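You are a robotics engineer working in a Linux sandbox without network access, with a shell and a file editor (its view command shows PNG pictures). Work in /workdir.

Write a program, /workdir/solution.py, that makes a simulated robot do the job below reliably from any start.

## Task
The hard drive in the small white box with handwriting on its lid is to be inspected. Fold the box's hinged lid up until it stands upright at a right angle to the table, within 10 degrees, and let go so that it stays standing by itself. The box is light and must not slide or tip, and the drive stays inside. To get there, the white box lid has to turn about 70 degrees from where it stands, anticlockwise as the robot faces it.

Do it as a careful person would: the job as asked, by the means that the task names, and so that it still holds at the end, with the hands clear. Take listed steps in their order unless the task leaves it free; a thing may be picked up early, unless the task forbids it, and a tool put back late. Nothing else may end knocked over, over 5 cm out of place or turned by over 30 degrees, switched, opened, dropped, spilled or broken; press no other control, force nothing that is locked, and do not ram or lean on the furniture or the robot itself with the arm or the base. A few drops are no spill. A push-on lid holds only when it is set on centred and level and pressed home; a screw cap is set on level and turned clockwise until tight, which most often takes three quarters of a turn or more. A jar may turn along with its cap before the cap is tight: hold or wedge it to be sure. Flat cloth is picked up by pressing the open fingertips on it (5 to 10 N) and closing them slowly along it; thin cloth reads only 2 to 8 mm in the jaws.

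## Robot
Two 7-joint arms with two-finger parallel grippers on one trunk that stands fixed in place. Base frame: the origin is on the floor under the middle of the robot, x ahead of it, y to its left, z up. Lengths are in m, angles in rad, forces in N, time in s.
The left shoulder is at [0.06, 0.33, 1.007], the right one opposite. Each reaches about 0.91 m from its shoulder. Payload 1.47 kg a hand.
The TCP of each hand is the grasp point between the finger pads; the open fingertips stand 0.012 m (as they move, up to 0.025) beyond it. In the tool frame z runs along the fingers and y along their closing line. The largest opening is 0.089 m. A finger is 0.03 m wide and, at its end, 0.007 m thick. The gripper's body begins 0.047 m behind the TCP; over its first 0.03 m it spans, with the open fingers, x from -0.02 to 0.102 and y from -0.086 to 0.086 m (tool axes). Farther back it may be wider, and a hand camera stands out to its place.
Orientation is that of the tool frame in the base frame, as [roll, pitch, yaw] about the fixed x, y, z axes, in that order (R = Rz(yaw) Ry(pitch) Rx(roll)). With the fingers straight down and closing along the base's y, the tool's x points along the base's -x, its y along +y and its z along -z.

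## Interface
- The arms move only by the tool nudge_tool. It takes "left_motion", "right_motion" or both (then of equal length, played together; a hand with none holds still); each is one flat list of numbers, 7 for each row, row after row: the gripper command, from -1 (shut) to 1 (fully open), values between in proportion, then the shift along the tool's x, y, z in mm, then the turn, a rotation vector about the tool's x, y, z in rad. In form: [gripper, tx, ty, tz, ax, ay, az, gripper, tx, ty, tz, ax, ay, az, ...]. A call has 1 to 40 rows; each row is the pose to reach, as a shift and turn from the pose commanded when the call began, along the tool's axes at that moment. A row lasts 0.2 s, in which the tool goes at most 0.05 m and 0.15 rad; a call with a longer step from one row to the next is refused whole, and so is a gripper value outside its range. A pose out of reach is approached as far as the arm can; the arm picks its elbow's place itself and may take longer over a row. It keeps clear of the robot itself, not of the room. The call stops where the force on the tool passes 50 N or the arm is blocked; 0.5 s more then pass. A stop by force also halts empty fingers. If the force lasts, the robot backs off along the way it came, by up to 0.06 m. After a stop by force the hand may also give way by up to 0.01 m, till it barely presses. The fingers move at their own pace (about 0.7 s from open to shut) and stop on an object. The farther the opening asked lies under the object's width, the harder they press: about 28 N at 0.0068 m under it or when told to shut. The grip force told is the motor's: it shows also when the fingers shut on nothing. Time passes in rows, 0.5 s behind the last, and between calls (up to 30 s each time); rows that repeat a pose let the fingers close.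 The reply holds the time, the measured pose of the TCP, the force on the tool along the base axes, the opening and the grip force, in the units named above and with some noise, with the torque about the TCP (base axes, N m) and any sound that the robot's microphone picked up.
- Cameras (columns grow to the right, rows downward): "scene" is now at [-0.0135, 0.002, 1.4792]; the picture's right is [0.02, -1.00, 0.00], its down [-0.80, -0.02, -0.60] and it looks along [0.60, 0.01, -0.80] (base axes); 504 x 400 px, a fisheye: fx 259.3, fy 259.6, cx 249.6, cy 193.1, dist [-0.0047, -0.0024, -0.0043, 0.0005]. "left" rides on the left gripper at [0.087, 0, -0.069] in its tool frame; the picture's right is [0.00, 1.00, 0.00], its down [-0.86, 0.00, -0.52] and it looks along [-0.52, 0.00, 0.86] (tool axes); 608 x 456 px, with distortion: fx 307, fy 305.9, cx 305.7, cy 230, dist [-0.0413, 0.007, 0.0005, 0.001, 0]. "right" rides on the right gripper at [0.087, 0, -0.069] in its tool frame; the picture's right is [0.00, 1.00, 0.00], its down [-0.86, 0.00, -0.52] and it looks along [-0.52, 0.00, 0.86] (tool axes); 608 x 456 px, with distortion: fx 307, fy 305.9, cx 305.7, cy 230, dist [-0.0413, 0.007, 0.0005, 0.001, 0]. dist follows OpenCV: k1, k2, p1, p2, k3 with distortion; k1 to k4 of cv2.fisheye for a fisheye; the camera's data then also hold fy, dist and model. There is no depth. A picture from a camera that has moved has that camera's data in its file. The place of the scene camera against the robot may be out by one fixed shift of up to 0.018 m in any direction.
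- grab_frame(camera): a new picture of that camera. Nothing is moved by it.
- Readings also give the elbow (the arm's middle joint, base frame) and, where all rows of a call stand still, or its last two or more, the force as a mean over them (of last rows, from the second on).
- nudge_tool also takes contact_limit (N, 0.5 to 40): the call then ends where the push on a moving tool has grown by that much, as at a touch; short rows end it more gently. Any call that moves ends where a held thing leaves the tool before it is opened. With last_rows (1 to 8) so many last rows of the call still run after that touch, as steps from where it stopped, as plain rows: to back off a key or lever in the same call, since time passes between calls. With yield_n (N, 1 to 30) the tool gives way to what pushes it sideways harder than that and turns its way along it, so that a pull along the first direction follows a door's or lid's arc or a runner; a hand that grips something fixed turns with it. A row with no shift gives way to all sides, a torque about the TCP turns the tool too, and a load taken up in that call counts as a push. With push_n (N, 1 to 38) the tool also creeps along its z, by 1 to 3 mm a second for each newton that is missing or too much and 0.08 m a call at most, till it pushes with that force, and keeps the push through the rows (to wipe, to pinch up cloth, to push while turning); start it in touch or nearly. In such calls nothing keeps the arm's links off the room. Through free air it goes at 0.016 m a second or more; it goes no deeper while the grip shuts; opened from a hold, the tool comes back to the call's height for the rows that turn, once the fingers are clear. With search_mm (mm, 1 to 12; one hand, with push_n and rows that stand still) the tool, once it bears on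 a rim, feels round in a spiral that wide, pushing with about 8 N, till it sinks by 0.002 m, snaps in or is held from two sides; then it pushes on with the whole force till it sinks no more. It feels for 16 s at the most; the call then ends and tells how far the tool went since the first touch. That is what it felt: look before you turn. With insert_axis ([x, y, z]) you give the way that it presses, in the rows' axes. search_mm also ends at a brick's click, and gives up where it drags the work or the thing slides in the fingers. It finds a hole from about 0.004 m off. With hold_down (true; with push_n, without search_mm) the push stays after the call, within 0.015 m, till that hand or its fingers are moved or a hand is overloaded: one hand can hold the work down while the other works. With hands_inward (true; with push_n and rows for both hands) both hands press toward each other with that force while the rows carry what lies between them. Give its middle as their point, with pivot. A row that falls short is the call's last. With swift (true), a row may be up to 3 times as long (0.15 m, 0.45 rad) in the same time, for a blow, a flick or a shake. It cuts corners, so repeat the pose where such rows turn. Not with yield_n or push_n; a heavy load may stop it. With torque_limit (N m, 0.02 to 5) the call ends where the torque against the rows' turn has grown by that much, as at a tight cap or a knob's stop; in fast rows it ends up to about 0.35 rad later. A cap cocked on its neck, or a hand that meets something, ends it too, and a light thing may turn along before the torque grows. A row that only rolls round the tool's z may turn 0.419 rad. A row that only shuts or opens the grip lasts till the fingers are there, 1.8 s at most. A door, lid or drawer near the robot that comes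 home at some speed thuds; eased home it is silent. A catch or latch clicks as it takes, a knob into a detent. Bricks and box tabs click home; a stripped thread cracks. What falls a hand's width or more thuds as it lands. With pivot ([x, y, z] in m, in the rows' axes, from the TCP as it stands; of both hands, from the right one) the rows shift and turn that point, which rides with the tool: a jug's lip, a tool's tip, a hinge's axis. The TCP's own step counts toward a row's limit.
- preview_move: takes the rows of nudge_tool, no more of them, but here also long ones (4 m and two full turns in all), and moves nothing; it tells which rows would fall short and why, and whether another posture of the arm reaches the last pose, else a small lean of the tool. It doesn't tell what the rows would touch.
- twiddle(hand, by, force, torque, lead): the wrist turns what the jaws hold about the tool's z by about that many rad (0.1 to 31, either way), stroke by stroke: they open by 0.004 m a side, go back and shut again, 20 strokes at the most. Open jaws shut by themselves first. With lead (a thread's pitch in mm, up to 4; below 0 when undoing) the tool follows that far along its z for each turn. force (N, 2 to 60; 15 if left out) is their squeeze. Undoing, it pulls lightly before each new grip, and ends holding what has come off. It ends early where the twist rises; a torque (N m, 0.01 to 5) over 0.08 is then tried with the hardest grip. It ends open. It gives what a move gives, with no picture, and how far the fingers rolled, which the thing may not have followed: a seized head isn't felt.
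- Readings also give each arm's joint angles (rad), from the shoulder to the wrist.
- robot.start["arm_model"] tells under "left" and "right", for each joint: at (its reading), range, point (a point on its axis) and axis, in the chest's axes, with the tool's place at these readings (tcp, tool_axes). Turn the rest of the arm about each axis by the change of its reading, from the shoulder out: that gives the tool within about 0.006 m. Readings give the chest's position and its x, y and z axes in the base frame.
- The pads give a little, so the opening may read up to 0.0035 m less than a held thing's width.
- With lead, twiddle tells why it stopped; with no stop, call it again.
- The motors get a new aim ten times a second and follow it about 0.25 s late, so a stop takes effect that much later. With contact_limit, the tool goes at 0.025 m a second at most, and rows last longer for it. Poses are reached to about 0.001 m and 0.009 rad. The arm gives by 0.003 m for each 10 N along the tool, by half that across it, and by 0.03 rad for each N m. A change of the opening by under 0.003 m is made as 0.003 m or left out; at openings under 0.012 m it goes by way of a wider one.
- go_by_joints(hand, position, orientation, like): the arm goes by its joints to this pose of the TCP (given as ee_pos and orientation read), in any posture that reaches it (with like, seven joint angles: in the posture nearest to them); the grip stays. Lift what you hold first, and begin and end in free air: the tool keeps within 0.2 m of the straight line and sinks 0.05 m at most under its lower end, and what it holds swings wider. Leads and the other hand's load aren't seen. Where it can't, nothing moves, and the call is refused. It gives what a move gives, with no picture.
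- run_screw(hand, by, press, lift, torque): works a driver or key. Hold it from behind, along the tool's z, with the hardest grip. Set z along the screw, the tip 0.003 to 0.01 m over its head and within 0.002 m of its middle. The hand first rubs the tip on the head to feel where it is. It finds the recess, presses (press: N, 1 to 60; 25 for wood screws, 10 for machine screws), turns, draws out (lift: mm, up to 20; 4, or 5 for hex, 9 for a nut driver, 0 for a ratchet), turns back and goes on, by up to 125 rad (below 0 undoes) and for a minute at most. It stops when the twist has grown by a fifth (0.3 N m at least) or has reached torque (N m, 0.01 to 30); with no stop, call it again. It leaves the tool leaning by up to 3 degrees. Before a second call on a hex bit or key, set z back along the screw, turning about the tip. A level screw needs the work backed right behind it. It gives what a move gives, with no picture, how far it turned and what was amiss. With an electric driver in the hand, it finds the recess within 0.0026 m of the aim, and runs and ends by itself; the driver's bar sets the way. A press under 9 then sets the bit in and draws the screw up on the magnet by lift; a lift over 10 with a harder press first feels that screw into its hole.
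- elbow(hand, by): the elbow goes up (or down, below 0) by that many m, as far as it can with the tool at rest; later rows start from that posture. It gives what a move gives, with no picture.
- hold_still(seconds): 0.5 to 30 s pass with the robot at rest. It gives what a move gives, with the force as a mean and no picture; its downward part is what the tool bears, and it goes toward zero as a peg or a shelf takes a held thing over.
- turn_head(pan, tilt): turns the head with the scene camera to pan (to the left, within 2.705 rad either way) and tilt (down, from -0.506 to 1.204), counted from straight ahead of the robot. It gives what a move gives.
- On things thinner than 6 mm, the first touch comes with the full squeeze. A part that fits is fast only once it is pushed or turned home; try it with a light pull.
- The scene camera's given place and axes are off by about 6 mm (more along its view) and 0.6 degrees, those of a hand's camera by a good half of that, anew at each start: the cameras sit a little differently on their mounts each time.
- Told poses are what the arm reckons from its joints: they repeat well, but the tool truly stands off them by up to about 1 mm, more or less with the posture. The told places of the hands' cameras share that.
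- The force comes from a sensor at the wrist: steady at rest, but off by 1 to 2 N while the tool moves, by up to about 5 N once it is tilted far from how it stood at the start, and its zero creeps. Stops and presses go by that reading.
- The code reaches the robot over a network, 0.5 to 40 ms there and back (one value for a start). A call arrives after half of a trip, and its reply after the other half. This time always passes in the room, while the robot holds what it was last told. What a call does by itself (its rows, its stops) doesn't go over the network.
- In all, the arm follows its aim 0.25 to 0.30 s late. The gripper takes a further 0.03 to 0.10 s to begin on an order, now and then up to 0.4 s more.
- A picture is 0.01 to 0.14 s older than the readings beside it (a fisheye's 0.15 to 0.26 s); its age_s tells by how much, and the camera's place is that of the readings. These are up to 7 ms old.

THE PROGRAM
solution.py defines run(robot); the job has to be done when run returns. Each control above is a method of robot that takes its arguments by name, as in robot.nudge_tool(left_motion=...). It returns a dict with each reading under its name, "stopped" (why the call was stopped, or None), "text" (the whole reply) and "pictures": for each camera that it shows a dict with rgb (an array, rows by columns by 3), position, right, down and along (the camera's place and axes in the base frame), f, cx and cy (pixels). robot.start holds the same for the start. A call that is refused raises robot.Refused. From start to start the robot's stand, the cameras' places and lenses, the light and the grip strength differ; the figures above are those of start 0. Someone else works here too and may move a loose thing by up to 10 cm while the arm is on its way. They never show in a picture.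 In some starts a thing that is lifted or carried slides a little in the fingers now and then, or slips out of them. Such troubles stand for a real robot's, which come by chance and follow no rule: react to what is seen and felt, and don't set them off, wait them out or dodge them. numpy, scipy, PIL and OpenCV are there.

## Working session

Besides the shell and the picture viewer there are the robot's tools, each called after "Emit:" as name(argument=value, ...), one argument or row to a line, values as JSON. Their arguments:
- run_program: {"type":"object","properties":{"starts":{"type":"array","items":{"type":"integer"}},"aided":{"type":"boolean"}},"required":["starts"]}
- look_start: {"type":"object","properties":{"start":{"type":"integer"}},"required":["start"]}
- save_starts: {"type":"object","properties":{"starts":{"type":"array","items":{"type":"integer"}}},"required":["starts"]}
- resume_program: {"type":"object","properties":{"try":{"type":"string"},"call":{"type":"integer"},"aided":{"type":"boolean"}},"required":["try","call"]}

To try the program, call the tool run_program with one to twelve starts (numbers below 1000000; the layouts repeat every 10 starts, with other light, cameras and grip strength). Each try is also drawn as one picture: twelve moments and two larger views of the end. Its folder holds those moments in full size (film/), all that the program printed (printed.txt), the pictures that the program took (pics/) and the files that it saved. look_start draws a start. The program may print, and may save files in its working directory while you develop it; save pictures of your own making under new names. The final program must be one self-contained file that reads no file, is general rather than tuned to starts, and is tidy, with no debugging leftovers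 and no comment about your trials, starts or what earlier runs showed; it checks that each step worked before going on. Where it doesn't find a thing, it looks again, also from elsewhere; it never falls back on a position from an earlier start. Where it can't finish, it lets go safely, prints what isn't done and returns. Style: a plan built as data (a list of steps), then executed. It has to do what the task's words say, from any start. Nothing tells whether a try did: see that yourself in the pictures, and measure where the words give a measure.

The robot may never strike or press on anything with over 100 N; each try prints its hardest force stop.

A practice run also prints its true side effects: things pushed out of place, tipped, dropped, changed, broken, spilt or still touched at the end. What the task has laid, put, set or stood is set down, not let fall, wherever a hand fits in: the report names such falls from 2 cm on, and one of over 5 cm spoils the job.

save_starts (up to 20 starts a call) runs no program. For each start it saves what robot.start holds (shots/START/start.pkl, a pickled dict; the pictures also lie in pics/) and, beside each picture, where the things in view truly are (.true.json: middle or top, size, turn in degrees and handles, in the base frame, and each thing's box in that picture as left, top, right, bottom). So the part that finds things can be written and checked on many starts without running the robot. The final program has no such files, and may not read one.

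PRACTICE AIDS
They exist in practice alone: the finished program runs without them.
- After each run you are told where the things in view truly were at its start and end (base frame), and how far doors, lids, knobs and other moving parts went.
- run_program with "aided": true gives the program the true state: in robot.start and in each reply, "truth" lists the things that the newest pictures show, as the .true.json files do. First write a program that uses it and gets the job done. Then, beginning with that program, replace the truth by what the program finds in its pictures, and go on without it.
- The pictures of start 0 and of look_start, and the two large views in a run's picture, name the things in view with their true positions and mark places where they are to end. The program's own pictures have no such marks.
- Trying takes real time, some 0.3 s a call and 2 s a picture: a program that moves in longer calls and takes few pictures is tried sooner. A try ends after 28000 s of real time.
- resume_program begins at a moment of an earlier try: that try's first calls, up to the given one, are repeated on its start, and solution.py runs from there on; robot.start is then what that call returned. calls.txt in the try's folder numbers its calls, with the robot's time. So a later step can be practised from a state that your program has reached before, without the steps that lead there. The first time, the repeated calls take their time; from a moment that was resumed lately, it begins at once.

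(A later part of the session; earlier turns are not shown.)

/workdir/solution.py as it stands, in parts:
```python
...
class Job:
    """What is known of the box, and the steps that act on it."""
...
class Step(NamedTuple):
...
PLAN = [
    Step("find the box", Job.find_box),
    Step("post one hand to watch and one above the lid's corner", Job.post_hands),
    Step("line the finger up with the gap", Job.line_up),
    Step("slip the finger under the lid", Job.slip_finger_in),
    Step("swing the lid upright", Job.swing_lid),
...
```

```bash
cd /workdir && cp dev/main.py solution.py && wc -l dev/main.py && cat dev/main.py
```

```text
585 dev/main.py
"""Fold the hinged lid of the white mailing box upright.

The hand cameras find the handwriting on the lid and fit an edge model of the box to it. One open
finger then slips under the free corner of the lid and carries it round the hinge while the other
hand watches. The lid is never pinched, so the light box feels only the friction of its own hinge.

A box state is the array [x, y, z, yaw, lid angle], with x, y, z the middle of the hinge. In the
box's axes x runs along the hinge away from the robot, y to the left and z up; the body of the box
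lies to the right of the hinge. Lengths are in m and angles in rad.
"""
import itertools
from functools import cached_property
from typing import Callable, NamedTuple

import cv2
import numpy as np
from scipy import ndimage
from scipy.spatial.transform import Rotation

YAW, ANGLE = 3, 4
AHEAD, LEFT, UP = np.eye(3)

# The box.
LENGTH, WIDTH, HEIGHT, CARD = 0.205, 0.135, 0.075, 0.003
WRITING = np.array([0.011, -0.066, 0.0])     # middle of the handwriting, in the lid's axes
AJAR, UPRIGHT = np.radians(20), np.radians(90)
GOOD_ENOUGH = np.radians(4)                  # nearer to upright than this, the lid is left alone
ALLOWED = np.radians(10)

# The hand, in tool axes.
FINGER_CORNER = np.array([0.015, 0.0445, 0.012])   # inner corner of an open fingertip, camera side
CAMERA_PLACE = np.array([0.087, 0.0, -0.069])
CAMERA_AXES = np.array([[0.0, 1.0, 0.0], [-0.857, 0.0, -0.516], [-0.516, 0.0, 0.857]]).T
MOUNT_ERROR = np.array([0.003, 0.003, 0.003, 0.005, 0.005, 0.005])
HAND_BLOCKS = (
    ((-0.018, 0.041, -0.035), (0.018, 0.060, 0.016)),
    ((-0.018, -0.060, -0.035), (0.018, -0.041, 0.016)),
    ((-0.025, -0.090, -0.080), (0.025, 0.090, -0.035)),
    ((-0.045, -0.050, -0.300), (0.045, 0.050, -0.060)),
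)

# Seeing.
EDGE_CONTRAST = 3.0      # grey levels a pixel at which an edge counts half
DIRECTIONS = 12
MIN_SUPPORT = 0.62       # share of the model's outline that has to lie on edges in each picture
SURE_SUPPORT = 0.74
SAME_PLACE = 0.012
# Where to look from: (left eye, right eye, the point that both look at).
SURVEYS = (
    ((0.36, 0.27, 1.17), (0.34, -0.12, 1.17), (0.76, 0.0, 0.80)),
    ((0.34, 0.16, 1.25), (0.34, -0.20, 1.25), (0.70, 0.0, 0.80)),
    ((0.34, 0.40, 1.20), (0.36, 0.00, 1.20), (0.72, 0.25, 0.80)),
    ((0.36, 0.05, 1.20), (0.32, -0.32, 1.20), (0.72, -0.25, 0.80)),
)
WATCH_FROM = np.array([-0.28, 0.22, 0.29])   # the watching camera, in the box's axes
WATCH_AT = np.array([0.03, -0.05, 0.02])

# Pushing.
PUSH_RADIUS = 0.108      # of the fingertip about the hinge
PUSH_INSET = 0.030       # of the fingertip from the lid's near edge
SLANT = np.radians(50)   # between the finger and the hinge
LEAD = np.radians(9)     # the finger comes in this far behind the lid
NARROWEST = np.radians(12)
HOVER_BACK, HOVER_UP, STANDOFF = 0.12, 0.10, 0.08
TOUCH = 3.0              # N
MAX_SETBACKS = 6


class Setback(Exception):
    """A step did not work out."""


def unit(vector):
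    return vector / np.linalg.norm(vector, axis=-1, keepdims=True)


def turn(rotation_vector):
    return Rotation.from_rotvec(rotation_vector).as_matrix()


def turn_between(axes, other):
    """The rotation vector, in the first axes, that takes them to the other."""
    return Rotation.from_matrix(axes.T @ other).as_rotvec()


class Pose(NamedTuple):
    position: np.ndarray
    axes: np.ndarray

    def drawn_back(self, back, up=0.0):
        return Pose(self.position - back * self.axes[:, 2] + up * UP, self.axes)


# ------------------------------------------------------------------ the model of the box

def body_axes(box):
    return turn(box[..., YAW, None] * UP)


def lid_axes(box):
    return body_axes(box) @ turn(-box[..., ANGLE, None] * AHEAD)


def shift_between(box, other):
    """How far the corners of the box's body lie apart in two states, at most."""
    corners = np.array(list(itertools.product(*BODY.T)))
    moved = box[:3] - other[:3] + corners @ (body_axes(box) - body_axes(other)).T
    return np.linalg.norm(moved, axis=1).max()


class Edges(NamedTuple):
    """Points along edges, in the axes of the part (lid or body) that they belong to."""
    point: np.ndarray
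    tangent: np.ndarray
    faces: np.ndarray
    on_lid: np.ndarray

    def pick(self, which):
        return Edges(*(field[which] for field in self))

    def turned(self, vectors, box):
        body, lid = np.swapaxes(body_axes(box), -1, -2), np.swapaxes(lid_axes(box), -1, -2)
        return np.where(self.on_lid[:, None], vectors @ lid, vectors @ body)

    def placed(self, box):
        return box[..., None, :3] + self.turned(self.point, box)


def block_edges(low, high, spacing=0.008):
    """Yields (point, tangent, normals of both faces) along the twelve edges of a block."""
    bounds, axes = np.array([low, high]), np.eye(3)
    for along, i, j in itertools.product(range(3), range(2), range(2)):
        first, second = (along + 1) % 3, (along + 2) % 3
        faces = np.array([(2 * i - 1) * axes[first], (2 * j - 1) * axes[second]])
        corner = bounds[i, first] * axes[first] + bounds[j, second] * axes[second]
        for position in np.arange(low[along] + spacing, high[along] - spacing / 2, spacing):
            yield corner + position * axes[along], axes[along], faces


def model_edges():
    """The edges of the lid, of the body's outside and of the inside of its rim."""
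    rows = [(*edge, True) for edge in block_edges(*LID)]
    rows += [(*edge, False) for edge in block_edges(*BODY)]
    rows += [(point, tangent, faces * [-1, -1, 1], False)
             for point, tangent, faces in block_edges(*CAVITY) if faces[:, 2].max() > 0]
    return Edges(*(np.array(column) for column in zip(*rows)))


def hidden_by(block, pose, eye, points):
    """Tells for each point whether the block lies between it and the eye."""
    start, rays = (eye - pose.position) @ pose.axes, (points - eye) @ pose.axes
    cuts = (np.asarray(block)[:, None] - start) / np.where(np.abs(rays) < 1e-9, 1e-9, rays)
    enter, leave = cuts.min(axis=0).max(axis=1), cuts.max(axis=0).min(axis=1)
    return (leave - enter > 1e-3) & (leave > 0) & (enter < 0.998)


LID = np.array([[-LENGTH / 2, -WIDTH, -CARD / 2], [LENGTH / 2, 0, CARD / 2]])
BODY = np.array([[-LENGTH / 2, -WIDTH, -HEIGHT - CARD / 2], [LENGTH / 2, 0, -CARD / 2]])
CAVITY = BODY + [[CARD, CARD, CARD], [-CARD, -CARD, 0]]
WALLS = (BODY - [[0, 0, 0], [LENGTH - CARD, 0, 0]], BODY + [[LENGTH - CARD, 0, 0], [0, 0, 0]],
         BODY - [[0, 0, 0], [0, WIDTH - CARD, 0]], BODY + [[0, WIDTH - CARD, 0], [0, 0, 0]])
EDGES = model_edges()
LID_OUTLINE = EDGES.pick(np.flatnonzero(EDGES.on_lid & (EDGES.point[:, 2] > 0))[::2])
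LID_FACE = np.array(list(itertools.product(np.linspace(-0.45, 0.45, 36) * LENGTH,
                                           np.linspace(-0.9, -0.1, 24) * WIDTH, [CARD / 2])))


# ------------------------------------------------------------------ pictures

class View:
    """One picture of a hand camera, with the poses of the hands that may stand in it.

    A mount is a small shift and turn of the camera from its told place, in its own axes.
    """

    def __init__(self, picture, hand_poses):
        self.image = cv2.GaussianBlur(np.asarray(picture["rgb"], np.float32), (0, 0), 0.8)
        self.size = np.array(self.image.shape[1::-1])
        self.eye = np.asarray(picture["position"], float)
        self.axes = np.column_stack([picture[key] for key in ("right", "down", "along")])
        self.focal = np.array([picture["f"], picture.get("fy", picture["f"])])
        self.centre = np.array([picture["cx"], picture["cy"]])
        self.dist = np.asarray(picture.get("dist", np.zeros(5)), float)
        self.hand_poses = hand_poses

    def project(self, points, mount):
        local = ((points - self.eye) @ self.axes - mount[:3]) @ turn(mount[3:])
        x, y = np.moveaxis(np.clip(local[..., :2] / np.maximum(local[..., 2:], 1e-3), -2, 2), -1, 0)
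        k1, k2, p1, p2, k3 = self.dist
        r2 = x * x + y * y
        radial = 1 + r2 * (k1 + r2 * (k2 + r2 * k3))
        bent = np.stack([x * radial + 2 * p1 * x * y + p2 * (r2 + 2 * x * x),
                         y * radial + 2 * p2 * x * y + p1 * (r2 + 2 * y * y)], axis=-1)
        return bent * self.focal + self.centre

    def ray(self, pixel):
        bent = ((np.asarray(pixel, float) - self.centre) / self.focal).reshape(1, 1, 2)
        return unit(self.axes @ [*cv2.undistortPoints(bent, np.eye(3), self.dist).ravel(), 1.0])

    def holds(self, pixels):
        return ((pixels > 3) & (pixels < self.size - 4)).all(axis=-1)

    def shows(self, points, box, mount):
        """Tells for each point whether it is in the picture, with no hand or part of the box before it."""
        eye = self.eye + self.axes @ mount[:3]
        blocks = [(LID, Pose(box[:3], lid_axes(box)))]
        blocks += itertools.product(WALLS, [Pose(box[:3], body_axes(box))])
        blocks += itertools.product(HAND_BLOCKS, self.hand_poses)
        hidden = np.any([hidden_by(block, pose, eye, points) for block, pose in blocks], axis=0)
        return self.holds(self.project(points, mount)) & ~hidden

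    def outline(self, box, mount):
        """The edges of the model that show as outlines in this picture."""
        points = EDGES.placed(box)
        to_eye = self.eye + self.axes @ mount[:3] - points
        first, second = ((to_eye * EDGES.turned(EDGES.faces[:, i], box)).sum(axis=1) for i in range(2))
        return EDGES.pick((first * second < 0) & self.shows(points, box, mount))

    def trace(self, edges, box, mount):
        """Pixels of the edge points and the directions of the edges there."""
        points = edges.placed(box)
        pixels = self.project(points, mount)
        further = self.project(points + 0.002 * edges.turned(edges.tangent, box), mount)
        return pixels, unit(further - pixels + 1e-9)

    def match(self, pixels, tangents, steps, reach):
        """Looks for an edge about reach steps to either side of each pixel: (offsets in steps, strengths)."""
        across = np.arange(-2.5 * reach - 1.5, 2.5 * reach + 1.6, 0.5)
        grid = (pixels[:, None, None] + across[:, None, None] * steps[:, None, None]
                + np.arange(-3, 4)[:, None] * tangents[:, None, None])
        strips = cv2.remap(self.image, grid.reshape(len(pixels), -1, 2).astype(np.float32), None,
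                           cv2.INTER_LINEAR, borderMode=cv2.BORDER_REPLICATE)
        profiles = strips.reshape(*grid.shape[:3], 3).mean(axis=2)
        slope = np.sqrt((np.gradient(profiles, 0.5, axis=1) ** 2).mean(axis=2))
        before, here, after = slope[:, :-2], slope[:, 1:-1], slope[:, 2:]
        peak = (here > before) & (here >= after)
        strength = peak * here ** 2 / (here ** 2 + EDGE_CONTRAST ** 2)
        offset = peak * (across[1:-1] + 0.25 * (after - before) / np.maximum(2 * here - before - after, 1e-6))
        best = np.arange(len(pixels)), (strength * np.exp(-0.5 * (across[1:-1] / reach) ** 2)).argmax(axis=1)
        return offset[best], strength[best]

    @cached_property
    def edge_maps(self):
        """For each of DIRECTIONS, how near each pixel is to an edge that runs that way."""
        grey = self.image.min(axis=2)
        dx, dy = (cv2.Sobel(grey, cv2.CV_32F, *order) / 8 for order in ((1, 0), (0, 1)))
        slope2 = dx * dx + dy * dy
        maps = []
        for way in np.arange(DIRECTIONS) * np.pi / DIRECTIONS:
            aligned = (dy * np.cos(way) - dx * np.sin(way)) ** 2 / (slope2 + 1e-6)
            strength = aligned ** 10 * slope2 / (slope2 + EDGE_CONTRAST ** 2)
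            maps.append(cv2.GaussianBlur(cv2.dilate(strength, np.ones((3, 3))), (0, 0), 2))
        return np.array(maps)

    @cached_property
    def ground(self):
        """The picture without its thin dark strokes."""
        return cv2.morphologyEx(self.image, cv2.MORPH_CLOSE, np.ones((13, 13))) + 1

    @cached_property
    def paper(self):
        """Marks where the ground is white."""
        grey = self.image.mean(axis=2)
        low, high = np.percentile(grey, (80, 95))
        shade = self.ground / (np.median(self.image[(grey >= low) & (grey <= high)], axis=0) + 1)
        return shade.min(axis=2) > np.maximum(0.75 * shade.max(axis=2), 0.6)

    @cached_property
    def ink(self):
        """Marks thin blue-green strokes on plain white paper."""
        window = np.ones((11, 11))
        plain = cv2.erode(self.ground[..., 0], window) > 0.8 * cv2.dilate(self.ground[..., 0], window)
        red, green, blue = np.moveaxis(self.image / self.ground, -1, 0)
        return self.paper & plain & (np.minimum(green, blue) - red > 0.08) & (green > 0.45)

    def writings(self, count=3):
        """Pixels at the middles of the densest patches of ink."""
        density = cv2.GaussianBlur(self.ink.astype(np.float32), (0, 0), 12)
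        rows, columns = np.nonzero((density == ndimage.maximum_filter(density, 41)) & (density > 0.01))
        return [(columns[i], rows[i]) for i in np.argsort(-density[rows, columns])[:count]]

    def shows_written_lid(self, box, mount):
        """Tells whether there is white paper with ink on it where the lid's outer face should be."""
        points = box[:3] + LID_FACE @ lid_axes(box).T
        columns, rows = np.rint(self.project(points[self.shows(points, box, mount)], mount)).astype(int).T
        return (len(rows) > len(points) / 2 and self.paper[rows, columns].mean() > 0.85
                and self.ink[rows, columns].mean() > 0.01)


# ------------------------------------------------------------------ fitting the model

class Fit(NamedTuple):
    box: np.ndarray
    mounts: np.ndarray
    support: float


def refine(views, box, mounts):
    """Draws the model's outlines onto the edges in the pictures, letting the cameras shift a little."""
    state = np.concatenate([box, np.ravel(mounts)])
    prior = np.concatenate([np.zeros(5), np.tile(MOUNT_ERROR ** -2, len(views))])
    for reach in (8, 8, 5, 5, 3, 3, 2, 2, 1.5, 1.5):
        matrix, pull, supports = np.diag(prior + 100.0), -prior * state, []
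        for index, view in enumerate(views):
            own = np.r_[0:5, 5 + 6 * index:11 + 6 * index]
            values = state[own]
            edges = view.outline(values[:5], values[5:])
            if len(edges.point) < 30:
                return Fit(box, mounts, 0.0)
            pixels, tangents = view.trace(edges, values[:5], values[5:])
            normals = tangents[:, ::-1] * [1, -1]
            nearness = np.maximum(1, 0.2 / np.linalg.norm(edges.placed(values[:5]) - view.eye, axis=1))[:, None]
            offsets, strengths = view.match(pixels, tangents, normals * nearness, reach)
            moved = np.array([view.project(edges.placed(v[:5]), v[5:]) for v in values + 1e-5 * np.eye(11)])
            slopes = ((moved - pixels) * normals / nearness).sum(axis=2).T / 1e-5
            weights = strengths / (reach ** 2 + 2 * offsets ** 2)
            matrix[np.ix_(own, own)] += slopes.T @ (weights[:, None] * slopes)
            pull[own] += slopes.T @ (weights * offsets)
            supports.append(np.mean((strengths > 0.3) & (np.abs(offsets) < 1.5)))
        state = state + np.linalg.solve(matrix, pull)
    plausible = np.sqrt(np.sum(prior * state ** 2)) < 8
    return Fit(state[:5], state[5:].reshape(-1, 6), min(supports) * plausible)


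def best_outlined(views, boxes):
    """The box state whose lid lies best on edges in the pictures."""
    scores = np.zeros(len(boxes))
    for view in views:
        pixels, tangents = view.trace(LID_OUTLINE, boxes, np.zeros(6))
        ways = np.rint(np.arctan2(tangents[..., 1], tangents[..., 0]) * DIRECTIONS / np.pi).astype(int)
        spots = np.clip(np.rint(pixels).astype(int), 0, view.size - 1)
        hits = view.edge_maps[ways % DIRECTIONS, spots[..., 1], spots[..., 0]]
        scores += (hits * view.holds(pixels)).mean(axis=1)
    return boxes[scores.argmax()]


def boxes_behind(view, pixel, angle):
    """Box states that put the handwriting on, or close to, the ray through the pixel."""
    grid = np.array(list(itertools.product(np.geomspace(0.2, 0.9, 60), np.radians(np.arange(-48, 49, 6)),
                                           (-0.01, 0, 0.01), (-0.008, 0, 0.008), [0])))
    boxes = np.column_stack([view.eye + grid[:, :1] * view.ray(pixel), grid[:, 1], np.full(len(grid), angle)])
    boxes[:, :3] -= np.einsum("nij,nj->ni", lid_axes(boxes), WRITING + grid[:, 2:])
    return boxes


def candidates(views, known, angles):
    """Yields fits: first at the known place, if any, then wherever handwriting shows."""
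    if known is not None:
        yield refine(views, known.box, known.mounts)
        swung = np.array([[*known.box[:ANGLE], angle] for angle in np.radians(np.arange(0, 170, 2))])
        yield refine(views, best_outlined(views, swung), known.mounts)
    seeds = [(view, pixel) for view in views for pixel in view.writings()]
    for angle, (view, pixel) in itertools.product(angles, seeds):
        fit = refine(views, best_outlined(views, boxes_behind(view, pixel, angle)), np.zeros((len(views), 6)))
        if any(each.shows_written_lid(fit.box, mount) for each, mount in zip(views, fit.mounts)):
            yield fit


def locate(views, known, angles):
    """The best fit of the box to the pictures, or None if it is not to be seen."""
    best = None
    for fit in candidates(views, known, angles):
        if fit.support >= (MIN_SUPPORT if best is None else best.support):
            best = fit
        if fit.support >= SURE_SUPPORT:
            break
    return best


# ------------------------------------------------------------------ poses and motion

def viewing_pose(eye, target):
    """The pose of a hand whose camera looks from the eye at the target."""
    along = unit(np.subtract(target, eye))
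    down = unit(AHEAD - along * along[0])
    axes = turn(Rotation.from_matrix(np.column_stack([np.cross(down, along), down, along]) @ CAMERA_AXES.T).as_rotvec())
    return Pose(eye - axes @ CAMERA_PLACE, axes)


def pushing_pose(box, angle, side):
    """The pose in which the lower fingertip touches a lid that stands at the angle.

    side is 1 for the right hand, which raises the lid, and -1 for its mirror image, the left hand,
    which brings it back. The hand keeps one orientation for all angles, parallel to a lid ajar.
    """
    inward = np.array([0, side * np.cos(AJAR), -np.sin(AJAR)])
    z = np.cos(SLANT) * AHEAD + np.sin(SLANT) * inward
    x = np.cos(SLANT) * inward - np.sin(SLANT) * AHEAD
    axes = body_axes(box) @ np.column_stack([x, np.cross(z, x), z])
    on_lid = [PUSH_INSET - LENGTH / 2, -PUSH_RADIUS, -side * CARD / 2]
    contact = box[:3] + lid_axes(np.append(box[:ANGLE], angle)) @ on_lid
    return Pose(contact - axes @ (FINGER_CORNER * [1, -side, 1]), axes)


class Hand:
    """One arm, moved through poses in the base frame with its fingers open."""

    def __init__(self, robot, name):
        self.robot, self.name = robot, name
        self.read(robot.start)

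    def read(self, reply):
        self.pose = Pose(np.array(reply[f"{self.name}_ee_pos"], float),
                         Rotation.from_euler("xyz", reply[f"{self.name}_orientation"]).as_matrix())

    def move(self, poses, stride=0.03, within=0.006, touch=None):
        """Goes through the poses in straight lines and checks that it got to the last."""
        path = [self.pose]
        for goal in poses:
            start = path[-1]
            shift, twist = goal.position - start.position, turn_between(start.axes, goal.axes)
            count = int(max(np.linalg.norm(shift) / stride, np.linalg.norm(twist) / 0.1)) + 1
            path += [Pose(start.position + share * shift, start.axes @ turn(share * twist))
                     for share in np.arange(1, count + 1) / count]
        path = path[1:] + path[-1:] * 2
        options = {"contact_limit": touch} if touch else {}
        for first in range(0, len(path), 40):
            origin = self.pose
            rows = [[1.0, *(1000 * (pose.position - origin.position) @ origin.axes),
                     *turn_between(origin.axes, pose.axes)] for pose in path[first:first + 40]]
            reply = self.robot.nudge_tool(**{f"{self.name}_motion": np.ravel(rows).tolist()}, **options)
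            self.read(reply)
            if reply["stopped"]:
                raise Setback(f"the {self.name} hand was stopped ({reply['stopped']})")
        off = np.linalg.norm(path[-1].position - self.pose.position)
        if max(off, 0.1 * np.linalg.norm(turn_between(self.pose.axes, path[-1].axes))) > within:
            raise Setback(f"the {self.name} hand fell short of its pose")


# ------------------------------------------------------------------ the job

class Job:
    """What is known of the box, and the steps that act on it."""

    def __init__(self, robot):
        self.robot = robot
        self.left, self.right = Hand(robot, "left"), Hand(robot, "right")
        self.fit = None          # the latest sighting of the box
        self.angle = AJAR        # where the lid is taken to stand
        self.side = 1            # see pushing_pose
        self.trim = {1: 0.0, -1: 0.0}   # for each side, how far the lid lagged behind the finger
        self.reached_in = 0.0    # how far the finger has to draw back to be clear of the box
        self.before_push = None

    @property
    def pusher(self):
        return self.right if self.side > 0 else self.left

    @property
    def watcher(self):
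        return self.left if self.side > 0 else self.right

    def sight(self, other_angles=()):
        """Looks with both hand cameras; tells whether the box was seen."""
        hands = (self.left, self.right)
        views = [View(self.robot.grab_frame(camera=hand.name)["pictures"][hand.name], [h.pose for h in hands])
                 for hand in hands]
        known = self.fit and self.fit._replace(box=np.append(self.fit.box[:ANGLE], self.angle))
        fit = locate(views, known, (self.angle, *other_angles))
        if fit is not None:
            self.fit, self.angle = fit, fit.box[ANGLE]
        return fit is not None

    def look_again(self):
        """Sights the box anew and returns how far it has moved since it was last seen."""
        before = self.fit.box
        if not self.sight():
            raise Setback("the box is no longer to be seen")
        return shift_between(before, self.fit.box)

    def confirm_unmoved(self, limit):
        moved = self.look_again()
        if moved > limit:
            raise Setback(f"the box has moved by {1000 * moved:.0f} mm")

    def entry_angle(self):
        """Where the finger comes in: behind the lid, and no nearer to the rim than to the lid."""
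        return self.angle - self.side * min(LEAD, 0.45 * self.angle)

    def entry(self):
        return pushing_pose(self.fit.box, self.entry_angle(), self.side)

    def take_view(self, left_eye, right_eye, target):
        moves = [(self.left, left_eye), (self.right, right_eye)]
        if left_eye[1] < self.left.pose.position[1] - 0.1:
            moves.reverse()
        for hand, eye in moves:
            hand.move([viewing_pose(eye, target)], within=np.inf)

    def find_box(self):
        for survey in SURVEYS:
            self.take_view(*survey)
            if self.sight(np.radians([20, 45, 70, 95, 120])):
                return
        raise Setback("the box is not to be seen")

    def post_hands(self):
        if self.angle < NARROWEST:
            raise Setback("the gap under the lid is too narrow for a finger")
        self.side = 1 if self.angle < UPRIGHT else -1
        box, mirror = self.fit.box, np.array([1, self.side, 1])
        eye, target = (box[:3] + place * mirror for place in (WATCH_FROM, WATCH_AT))
        self.watcher.move([viewing_pose(eye, target)], within=np.inf)
        self.pusher.move([self.entry().drawn_back(HOVER_BACK, HOVER_UP)], within=0.03)
        self.confirm_unmoved(2 * SAME_PLACE)

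    def line_up(self):
        self.reached_in = HOVER_BACK - STANDOFF
        self.pusher.move([self.entry().drawn_back(STANDOFF)], stride=0.015)
        self.confirm_unmoved(SAME_PLACE)

    def slip_finger_in(self):
        self.reached_in = HOVER_BACK
        self.before_push = self.fit.box
        self.pusher.move([self.entry().drawn_back(STANDOFF), self.entry()], stride=0.005, touch=TOUCH)
        self.confirm_unmoved(SAME_PLACE)

    def swing_lid(self):
        angles = np.linspace(self.entry_angle(), UPRIGHT + self.trim[self.side], 30)
        self.pusher.move([pushing_pose(self.fit.box, angle, self.side) for angle in angles], touch=TOUCH)
        self.angle = UPRIGHT

    def let_go(self):
        if self.reached_in:
            pose = self.pusher.pose
            self.pusher.move([pose.drawn_back(self.reached_in), pose.drawn_back(self.reached_in, 0.04)],
                             stride=0.015, within=0.03)
            self.reached_in = 0.0

    def check_lid(self):
        self.look_again()
        moved = shift_between(self.before_push, self.fit.box)
        if moved > 2 * SAME_PLACE:
            print(f"The box moved by {1000 * moved:.0f} mm while its lid was turned.")
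        elif abs(UPRIGHT - self.angle) < 2 * ALLOWED:
            self.trim[self.side] = np.clip(self.trim[self.side] + UPRIGHT - self.angle, -ALLOWED, ALLOWED)
        self.confirm_upright(GOOD_ENOUGH)

    def confirm_upright(self, tolerance):
        if abs(self.angle - UPRIGHT) > tolerance:
            raise Setback(f"the lid stands at {np.degrees(self.angle):.0f} degrees")

    def stand_clear(self):
        self.find_box()
        self.confirm_upright(1.5 * GOOD_ENOUGH)


class Step(NamedTuple):
    name: str
    action: Callable[[Job], None]


PLAN = [
    Step("find the box", Job.find_box),
    Step("post one hand to watch and one above the lid's corner", Job.post_hands),
    Step("line the finger up with the gap", Job.line_up),
    Step("slip the finger under the lid", Job.slip_finger_in),
    Step("swing the lid upright", Job.swing_lid),
    Step("let go", Job.let_go),
    Step("measure the lid's angle", Job.check_lid),
    Step("stand clear and see that the lid stays", Job.stand_clear),
]


def attempt(job, steps):
    """Carries out the steps up to the first that fails; returns those that are left."""
    for index, step in enumerate(steps):
        try:
            step.action(job)
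        except (Setback, job.robot.Refused) as trouble:
            print(f"Could not {step.name}: {trouble}.")
            return steps[index:]
    return []


def run(robot):
    job = Job(robot)
    for _ in range(MAX_SETBACKS):
        undone = attempt(job, PLAN)
        if not undone:
            print(f"Done: the lid stands by itself at {np.degrees(job.angle):.1f} degrees.")
            return
        if attempt(job, [Step("let go", Job.let_go)]):
            break
    print("Not done: " + "; ".join(step.name for step in undone) + ".")
```

```bash
cd /workdir && ls dev runs | head -80; cat dev/mk.sh dev/h_log.py dev/audit.py
```

```text
dev:
all_left.png
all_right.png
all_scene.png
audit.py
data.py
h_log.py
hover.png
kin.py
lib.py
main.py
mk.sh
out.png
pre.png
sheet.py
t1.py
t2.py
t3.py
t4.py
v.png
vision.py
w.png

runs:
002_start1
003_start0
004_start0
005_start0
005_start1
005_start10
005_start11
005_start2
005_start3
005_start4
005_start5
005_start6
005_start7
005_start8
005_start9
006_start20
006_start21
006_start22
006_start23
006_start24
006_start25
006_start26
006_start27
#!/bin/bash
# usage: mk.sh harness.py  -> solution.py = main.py + harness
cat /workdir/dev/main.py "$@" > /workdir/solution.py


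import pickle
_LOG=[]; _run=run; _locate=locate; _init=View.__init__
def _vinit(self,picture,hand_poses):
    _init(self,picture,hand_poses); self.raw=(picture,[tuple(p) for p in hand_poses])
View.__init__=_vinit
def locate(views,known,angles):
    f=_locate(views,known,angles)
    _LOG.append(dict(raw=[v.raw for v in views],known=known and tuple(known),angles=angles,fit=f and tuple(f)))
    return f
def run(robot):
    try: _run(robot)
    finally: pickle.dump(_LOG,open('looks.pkl','wb'))
import pickle,glob,sys,numpy as np
np.set_printoptions(precision=1,suppress=True,linewidth=170)
for d in sorted(glob.glob(sys.argv[1])):
    L=pickle.load(open(d+'/looks.pkl','rb'))
    print(d.split('/')[-1],[l['fit'] and round(l['fit'][2]*100) for l in L], L[-1]['fit'] and L[-1]['fit'][0]*[1000,1000,1000,57.3,57.3])
```

```bash
cd /workdir/dev && cat > h_stale.py <<'EOF'


_rng=np.random.default_rng()
_find=Job.find_box; _once=[]
def _stale(self):
    _find(self)
    if not _once:
        _once.append(1)
        a=_rng.uniform(0,2*np.pi); d=_rng.uniform(0.04,0.10); yaw=np.radians(_rng.uniform(-20,20))
        print('FAKE',round(d*np.cos(a),3),round(d*np.sin(a),3),round(np.degrees(yaw)))
        self.fit=self.fit._replace(box=self.fit.box+[d*np.cos(a),d*np.sin(a),0,yaw,0])
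PLAN[0]=Step(PLAN[0].name,_stale)
EOF
./mk.sh h_log.py h_stale.py && tail -5 ../solution.py
```

```text
        _once.append(1)
        a=_rng.uniform(0,2*np.pi); d=_rng.uniform(0.04,0.10); yaw=np.radians(_rng.uniform(-20,20))
        print('FAKE',round(d*np.cos(a),3),round(d*np.sin(a),3),round(np.degrees(yaw)))
        self.fit=self.fit._replace(box=self.fit.box+[d*np.cos(a),d*np.sin(a),0,yaw,0])
PLAN[0]=Step(PLAN[0].name,_stale)
```

Emit:
run_program(
  starts=[28,29,30,31,32,33],
)

```text
start 28: the program ran to its end; ended at 45 s after 30 calls; force stops 0; side effects: none; picture: runs/007_start28/film.png
truly, at the start (base frame, m): white box lid middle [0.735, 0.004, 0.855], turned to 20.0 degrees (shut 0.0, open 170.0)
truly, at the end (base frame, m): white box lid middle [0.733, 0.066, 0.898], turned to 89.0 degrees (shut 0.0, open 170.0); curtain ring middle [0.69, 0.175, 0.76], turned -90.0 degrees; catalog middle [0.635, -0.24, 0.757], turned -96.0 degrees; curtain ring middle [0.69, 0.128, 0.76], turned -90.0 degrees
truly, parts that move: white box lid turns from 0 (shut) to 170 (open) degrees: 20 at the start, 20 to 89 on the way, 89 at the end; tackle box lid latch turns from 0 (shut) to 90 (open) degrees: 0 at the start, 0 to 0 on the way, 0 at the end; tackle box front door turns from 0 (shut) to 92 (open) degrees: 0 at the start, 0 to 0 on the way, 0 at the end
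FAKE -0.003 -0.046 11
Could not post one hand to watch and one above the lid's corner: the box has moved by 63 mm.
Done: the lid stands by itself at 88.4 degrees.

start 29: the program ran to its end; ended at 46 s after 30 calls; force stops 0; side effects: none; picture: runs/007_start29/film.png
truly, at the start (base frame, m): white box lid middle [0.685, 0.054, 0.855], turned to 20.0 degrees (shut 0.0, open 170.0); catalog middle [0.585, -0.19, 0.757], turned -96.0 degrees; curtain ring middle [0.64, 0.225, 0.76], turned -90.0 degrees; curtain ring middle [0.64, 0.178, 0.76], turned -90.0 degrees
truly, at the end (base frame, m): white box lid middle [0.683, 0.118, 0.898], turned to 90.1 degrees (shut 0.0, open 170.0); catalog middle [0.585, -0.19, 0.757], turned -96.0 degrees; curtain ring middle [0.64, 0.225, 0.76], turned -90.0 degrees; curtain ring middle [0.64, 0.178, 0.76], turned -90.0 degrees; curtain ring middle [0.69, 0.225, 0.76], turned -90.0 degrees; curtain ring middle [0.69, 0.178, 0.76], turned -90.0 degrees
truly, parts that move: white box lid turns from 0 (shut) to 170 (open) degrees: 20 at the start, 20 to 90.1 on the way, 90.1 at the end; tackle box lid latch turns from 0 (shut) to 90 (open) degrees: 0 at the start, 0 to 0 on the way, 0 at the end; tackle box front door turns from 0 (shut) to 92 (open) degrees: 0 at the start, 0 to 0 on the way, 0 at the end
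FAKE -0.037 0.092 -11
Could not post one hand to watch and one above the lid's corner: the box has moved by 131 mm.
Done: the lid stands by itself at 90.7 degrees.

start 30: the program ran to its end; ended at 68 s after 30 calls; force stops 0; side effects: none; picture: runs/007_start30/film.png
truly, at the start (base frame, m): white box lid middle [0.685, 0.054, 0.855], turned to 20.0 degrees (shut 0.0, open 170.0)
truly, at the end (base frame, m): white box lid middle [0.683, 0.118, 0.898], turned to 90.1 degrees (shut 0.0, open 170.0); catalog middle [0.585, -0.19, 0.757], turned -96.0 degrees; curtain ring middle [0.64, 0.225, 0.76], turned -90.0 degrees; curtain ring middle [0.64, 0.178, 0.76], turned -90.0 degrees; curtain ring middle [0.69, 0.225, 0.76], turned -90.0 degrees; curtain ring middle [0.69, 0.178, 0.76], turned -90.0 degrees
truly, parts that move: white box lid turns from 0 (shut) to 170 (open) degrees: 20 at the start, 20 to 90.1 on the way, 90.1 at the end; tackle box lid latch turns from 0 (shut) to 90 (open) degrees: 0 at the start, 0 to 0 on the way, 0 at the end; tackle box front door turns from 0 (shut) to 92 (open) degrees: 0 at the start, 0 to 0 on the way, 0 at the end
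FAKE -0.06 -0.076 12
Could not post one hand to watch and one above the lid's corner: the box has moved by 113 mm.
Done: the lid stands by itself at 89.1 degrees.

start 31: the program ran to its end; ended at 45 s after 30 calls; force stops 0; side effects: none; picture: runs/007_start31/film.png
truly, at the start (base frame, m): white box lid middle [0.735, -0.046, 0.855], turned to 20.0 degrees (shut 0.0, open 170.0)
truly, at the end (base frame, m): white box lid middle [0.733, 0.016, 0.898], turned to 88.5 degrees (shut 0.0, open 170.0); curtain ring middle [0.69, 0.125, 0.76], turned -90.0 degrees
truly, parts that move: white box lid turns from 0 (shut) to 170 (open) degrees: 20 at the start, 20 to 88.5 on the way, 88.5 at the end; tackle box lid latch turns from 0 (shut) to 90 (open) degrees: 0 at the start, 0 to 0 on the way, 0 at the end; tackle box front door turns from 0 (shut) to 92 (open) degrees: 0 at the start, 0 to 0 on the way, 0 at the end
FAKE 0.041 0.064 8
Could not post one hand to watch and one above the lid's corner: the box has moved by 103 mm.
Done: the lid stands by itself at 88.3 degrees.

start 32: the program ran to its end; ended at 47 s after 30 calls; force stops 0; side effects: none; picture: runs/007_start32/film.png
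truly, at the start (base frame, m): white box lid middle [0.735, 0.004, 0.855], turned to 20.0 degrees (shut 0.0, open 170.0)
truly, at the end (base frame, m): white box lid middle [0.733, 0.066, 0.898], turned to 88.7 degrees (shut 0.0, open 170.0); curtain ring middle [0.69, 0.175, 0.76], turned -90.0 degrees; catalog middle [0.635, -0.24, 0.757], turned -96.0 degrees; curtain ring middle [0.69, 0.128, 0.76], turned -90.0 degrees
truly, parts that move: white box lid turns from 0 (shut) to 170 (open) degrees: 20 at the start, 20 to 88.7 on the way, 88.7 at the end; tackle box lid latch turns from 0 (shut) to 90 (open) degrees: 0 at the start, 0 to 0 on the way, 0 at the end; tackle box front door turns from 0 (shut) to 92 (open) degrees: 0 at the start, 0 to 0 on the way, 0 at the end
FAKE 0.043 0.045 -4
Could not post one hand to watch and one above the lid's corner: the box has moved by 68 mm.
Done: the lid stands by itself at 87.9 degrees.

start 33: the program ran to its end; ended at 46 s after 30 calls; force stops 0; side effects: none; picture: runs/007_start33/film.png
truly, at the start (base frame, m): white box lid middle [0.685, 0.054, 0.855], turned to 20.0 degrees (shut 0.0, open 170.0); catalog middle [0.585, -0.19, 0.757], turned -96.0 degrees
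truly, at the end (base frame, m): white box lid middle [0.683, 0.117, 0.898], turned to 89.8 degrees (shut 0.0, open 170.0); catalog middle [0.585, -0.19, 0.757], turned -96.0 degrees; curtain ring middle [0.64, 0.225, 0.76], turned -90.0 degrees; curtain ring middle [0.64, 0.178, 0.76], turned -90.0 degrees; curtain ring middle [0.69, 0.225, 0.76], turned -90.0 degrees; curtain ring middle [0.69, 0.178, 0.76], turned -90.0 degrees
truly, parts that move: white box lid turns from 0 (shut) to 170 (open) degrees: 20 at the start, 20 to 89.8 on the way, 89.8 at the end; tackle box lid latch turns from 0 (shut) to 90 (open) degrees: 0 at the start, 0 to 0 on the way, 0 at the end; tackle box front door turns from 0 (shut) to 92 (open) degrees: 0 at the start, 0 to 0 on the way, 0 at the end
FAKE 0.018 0.058 4
Could not post one hand to watch and one above the lid's corner: the box has moved by 69 mm.
Done: the lid stands by itself at 89.6 degrees.
```

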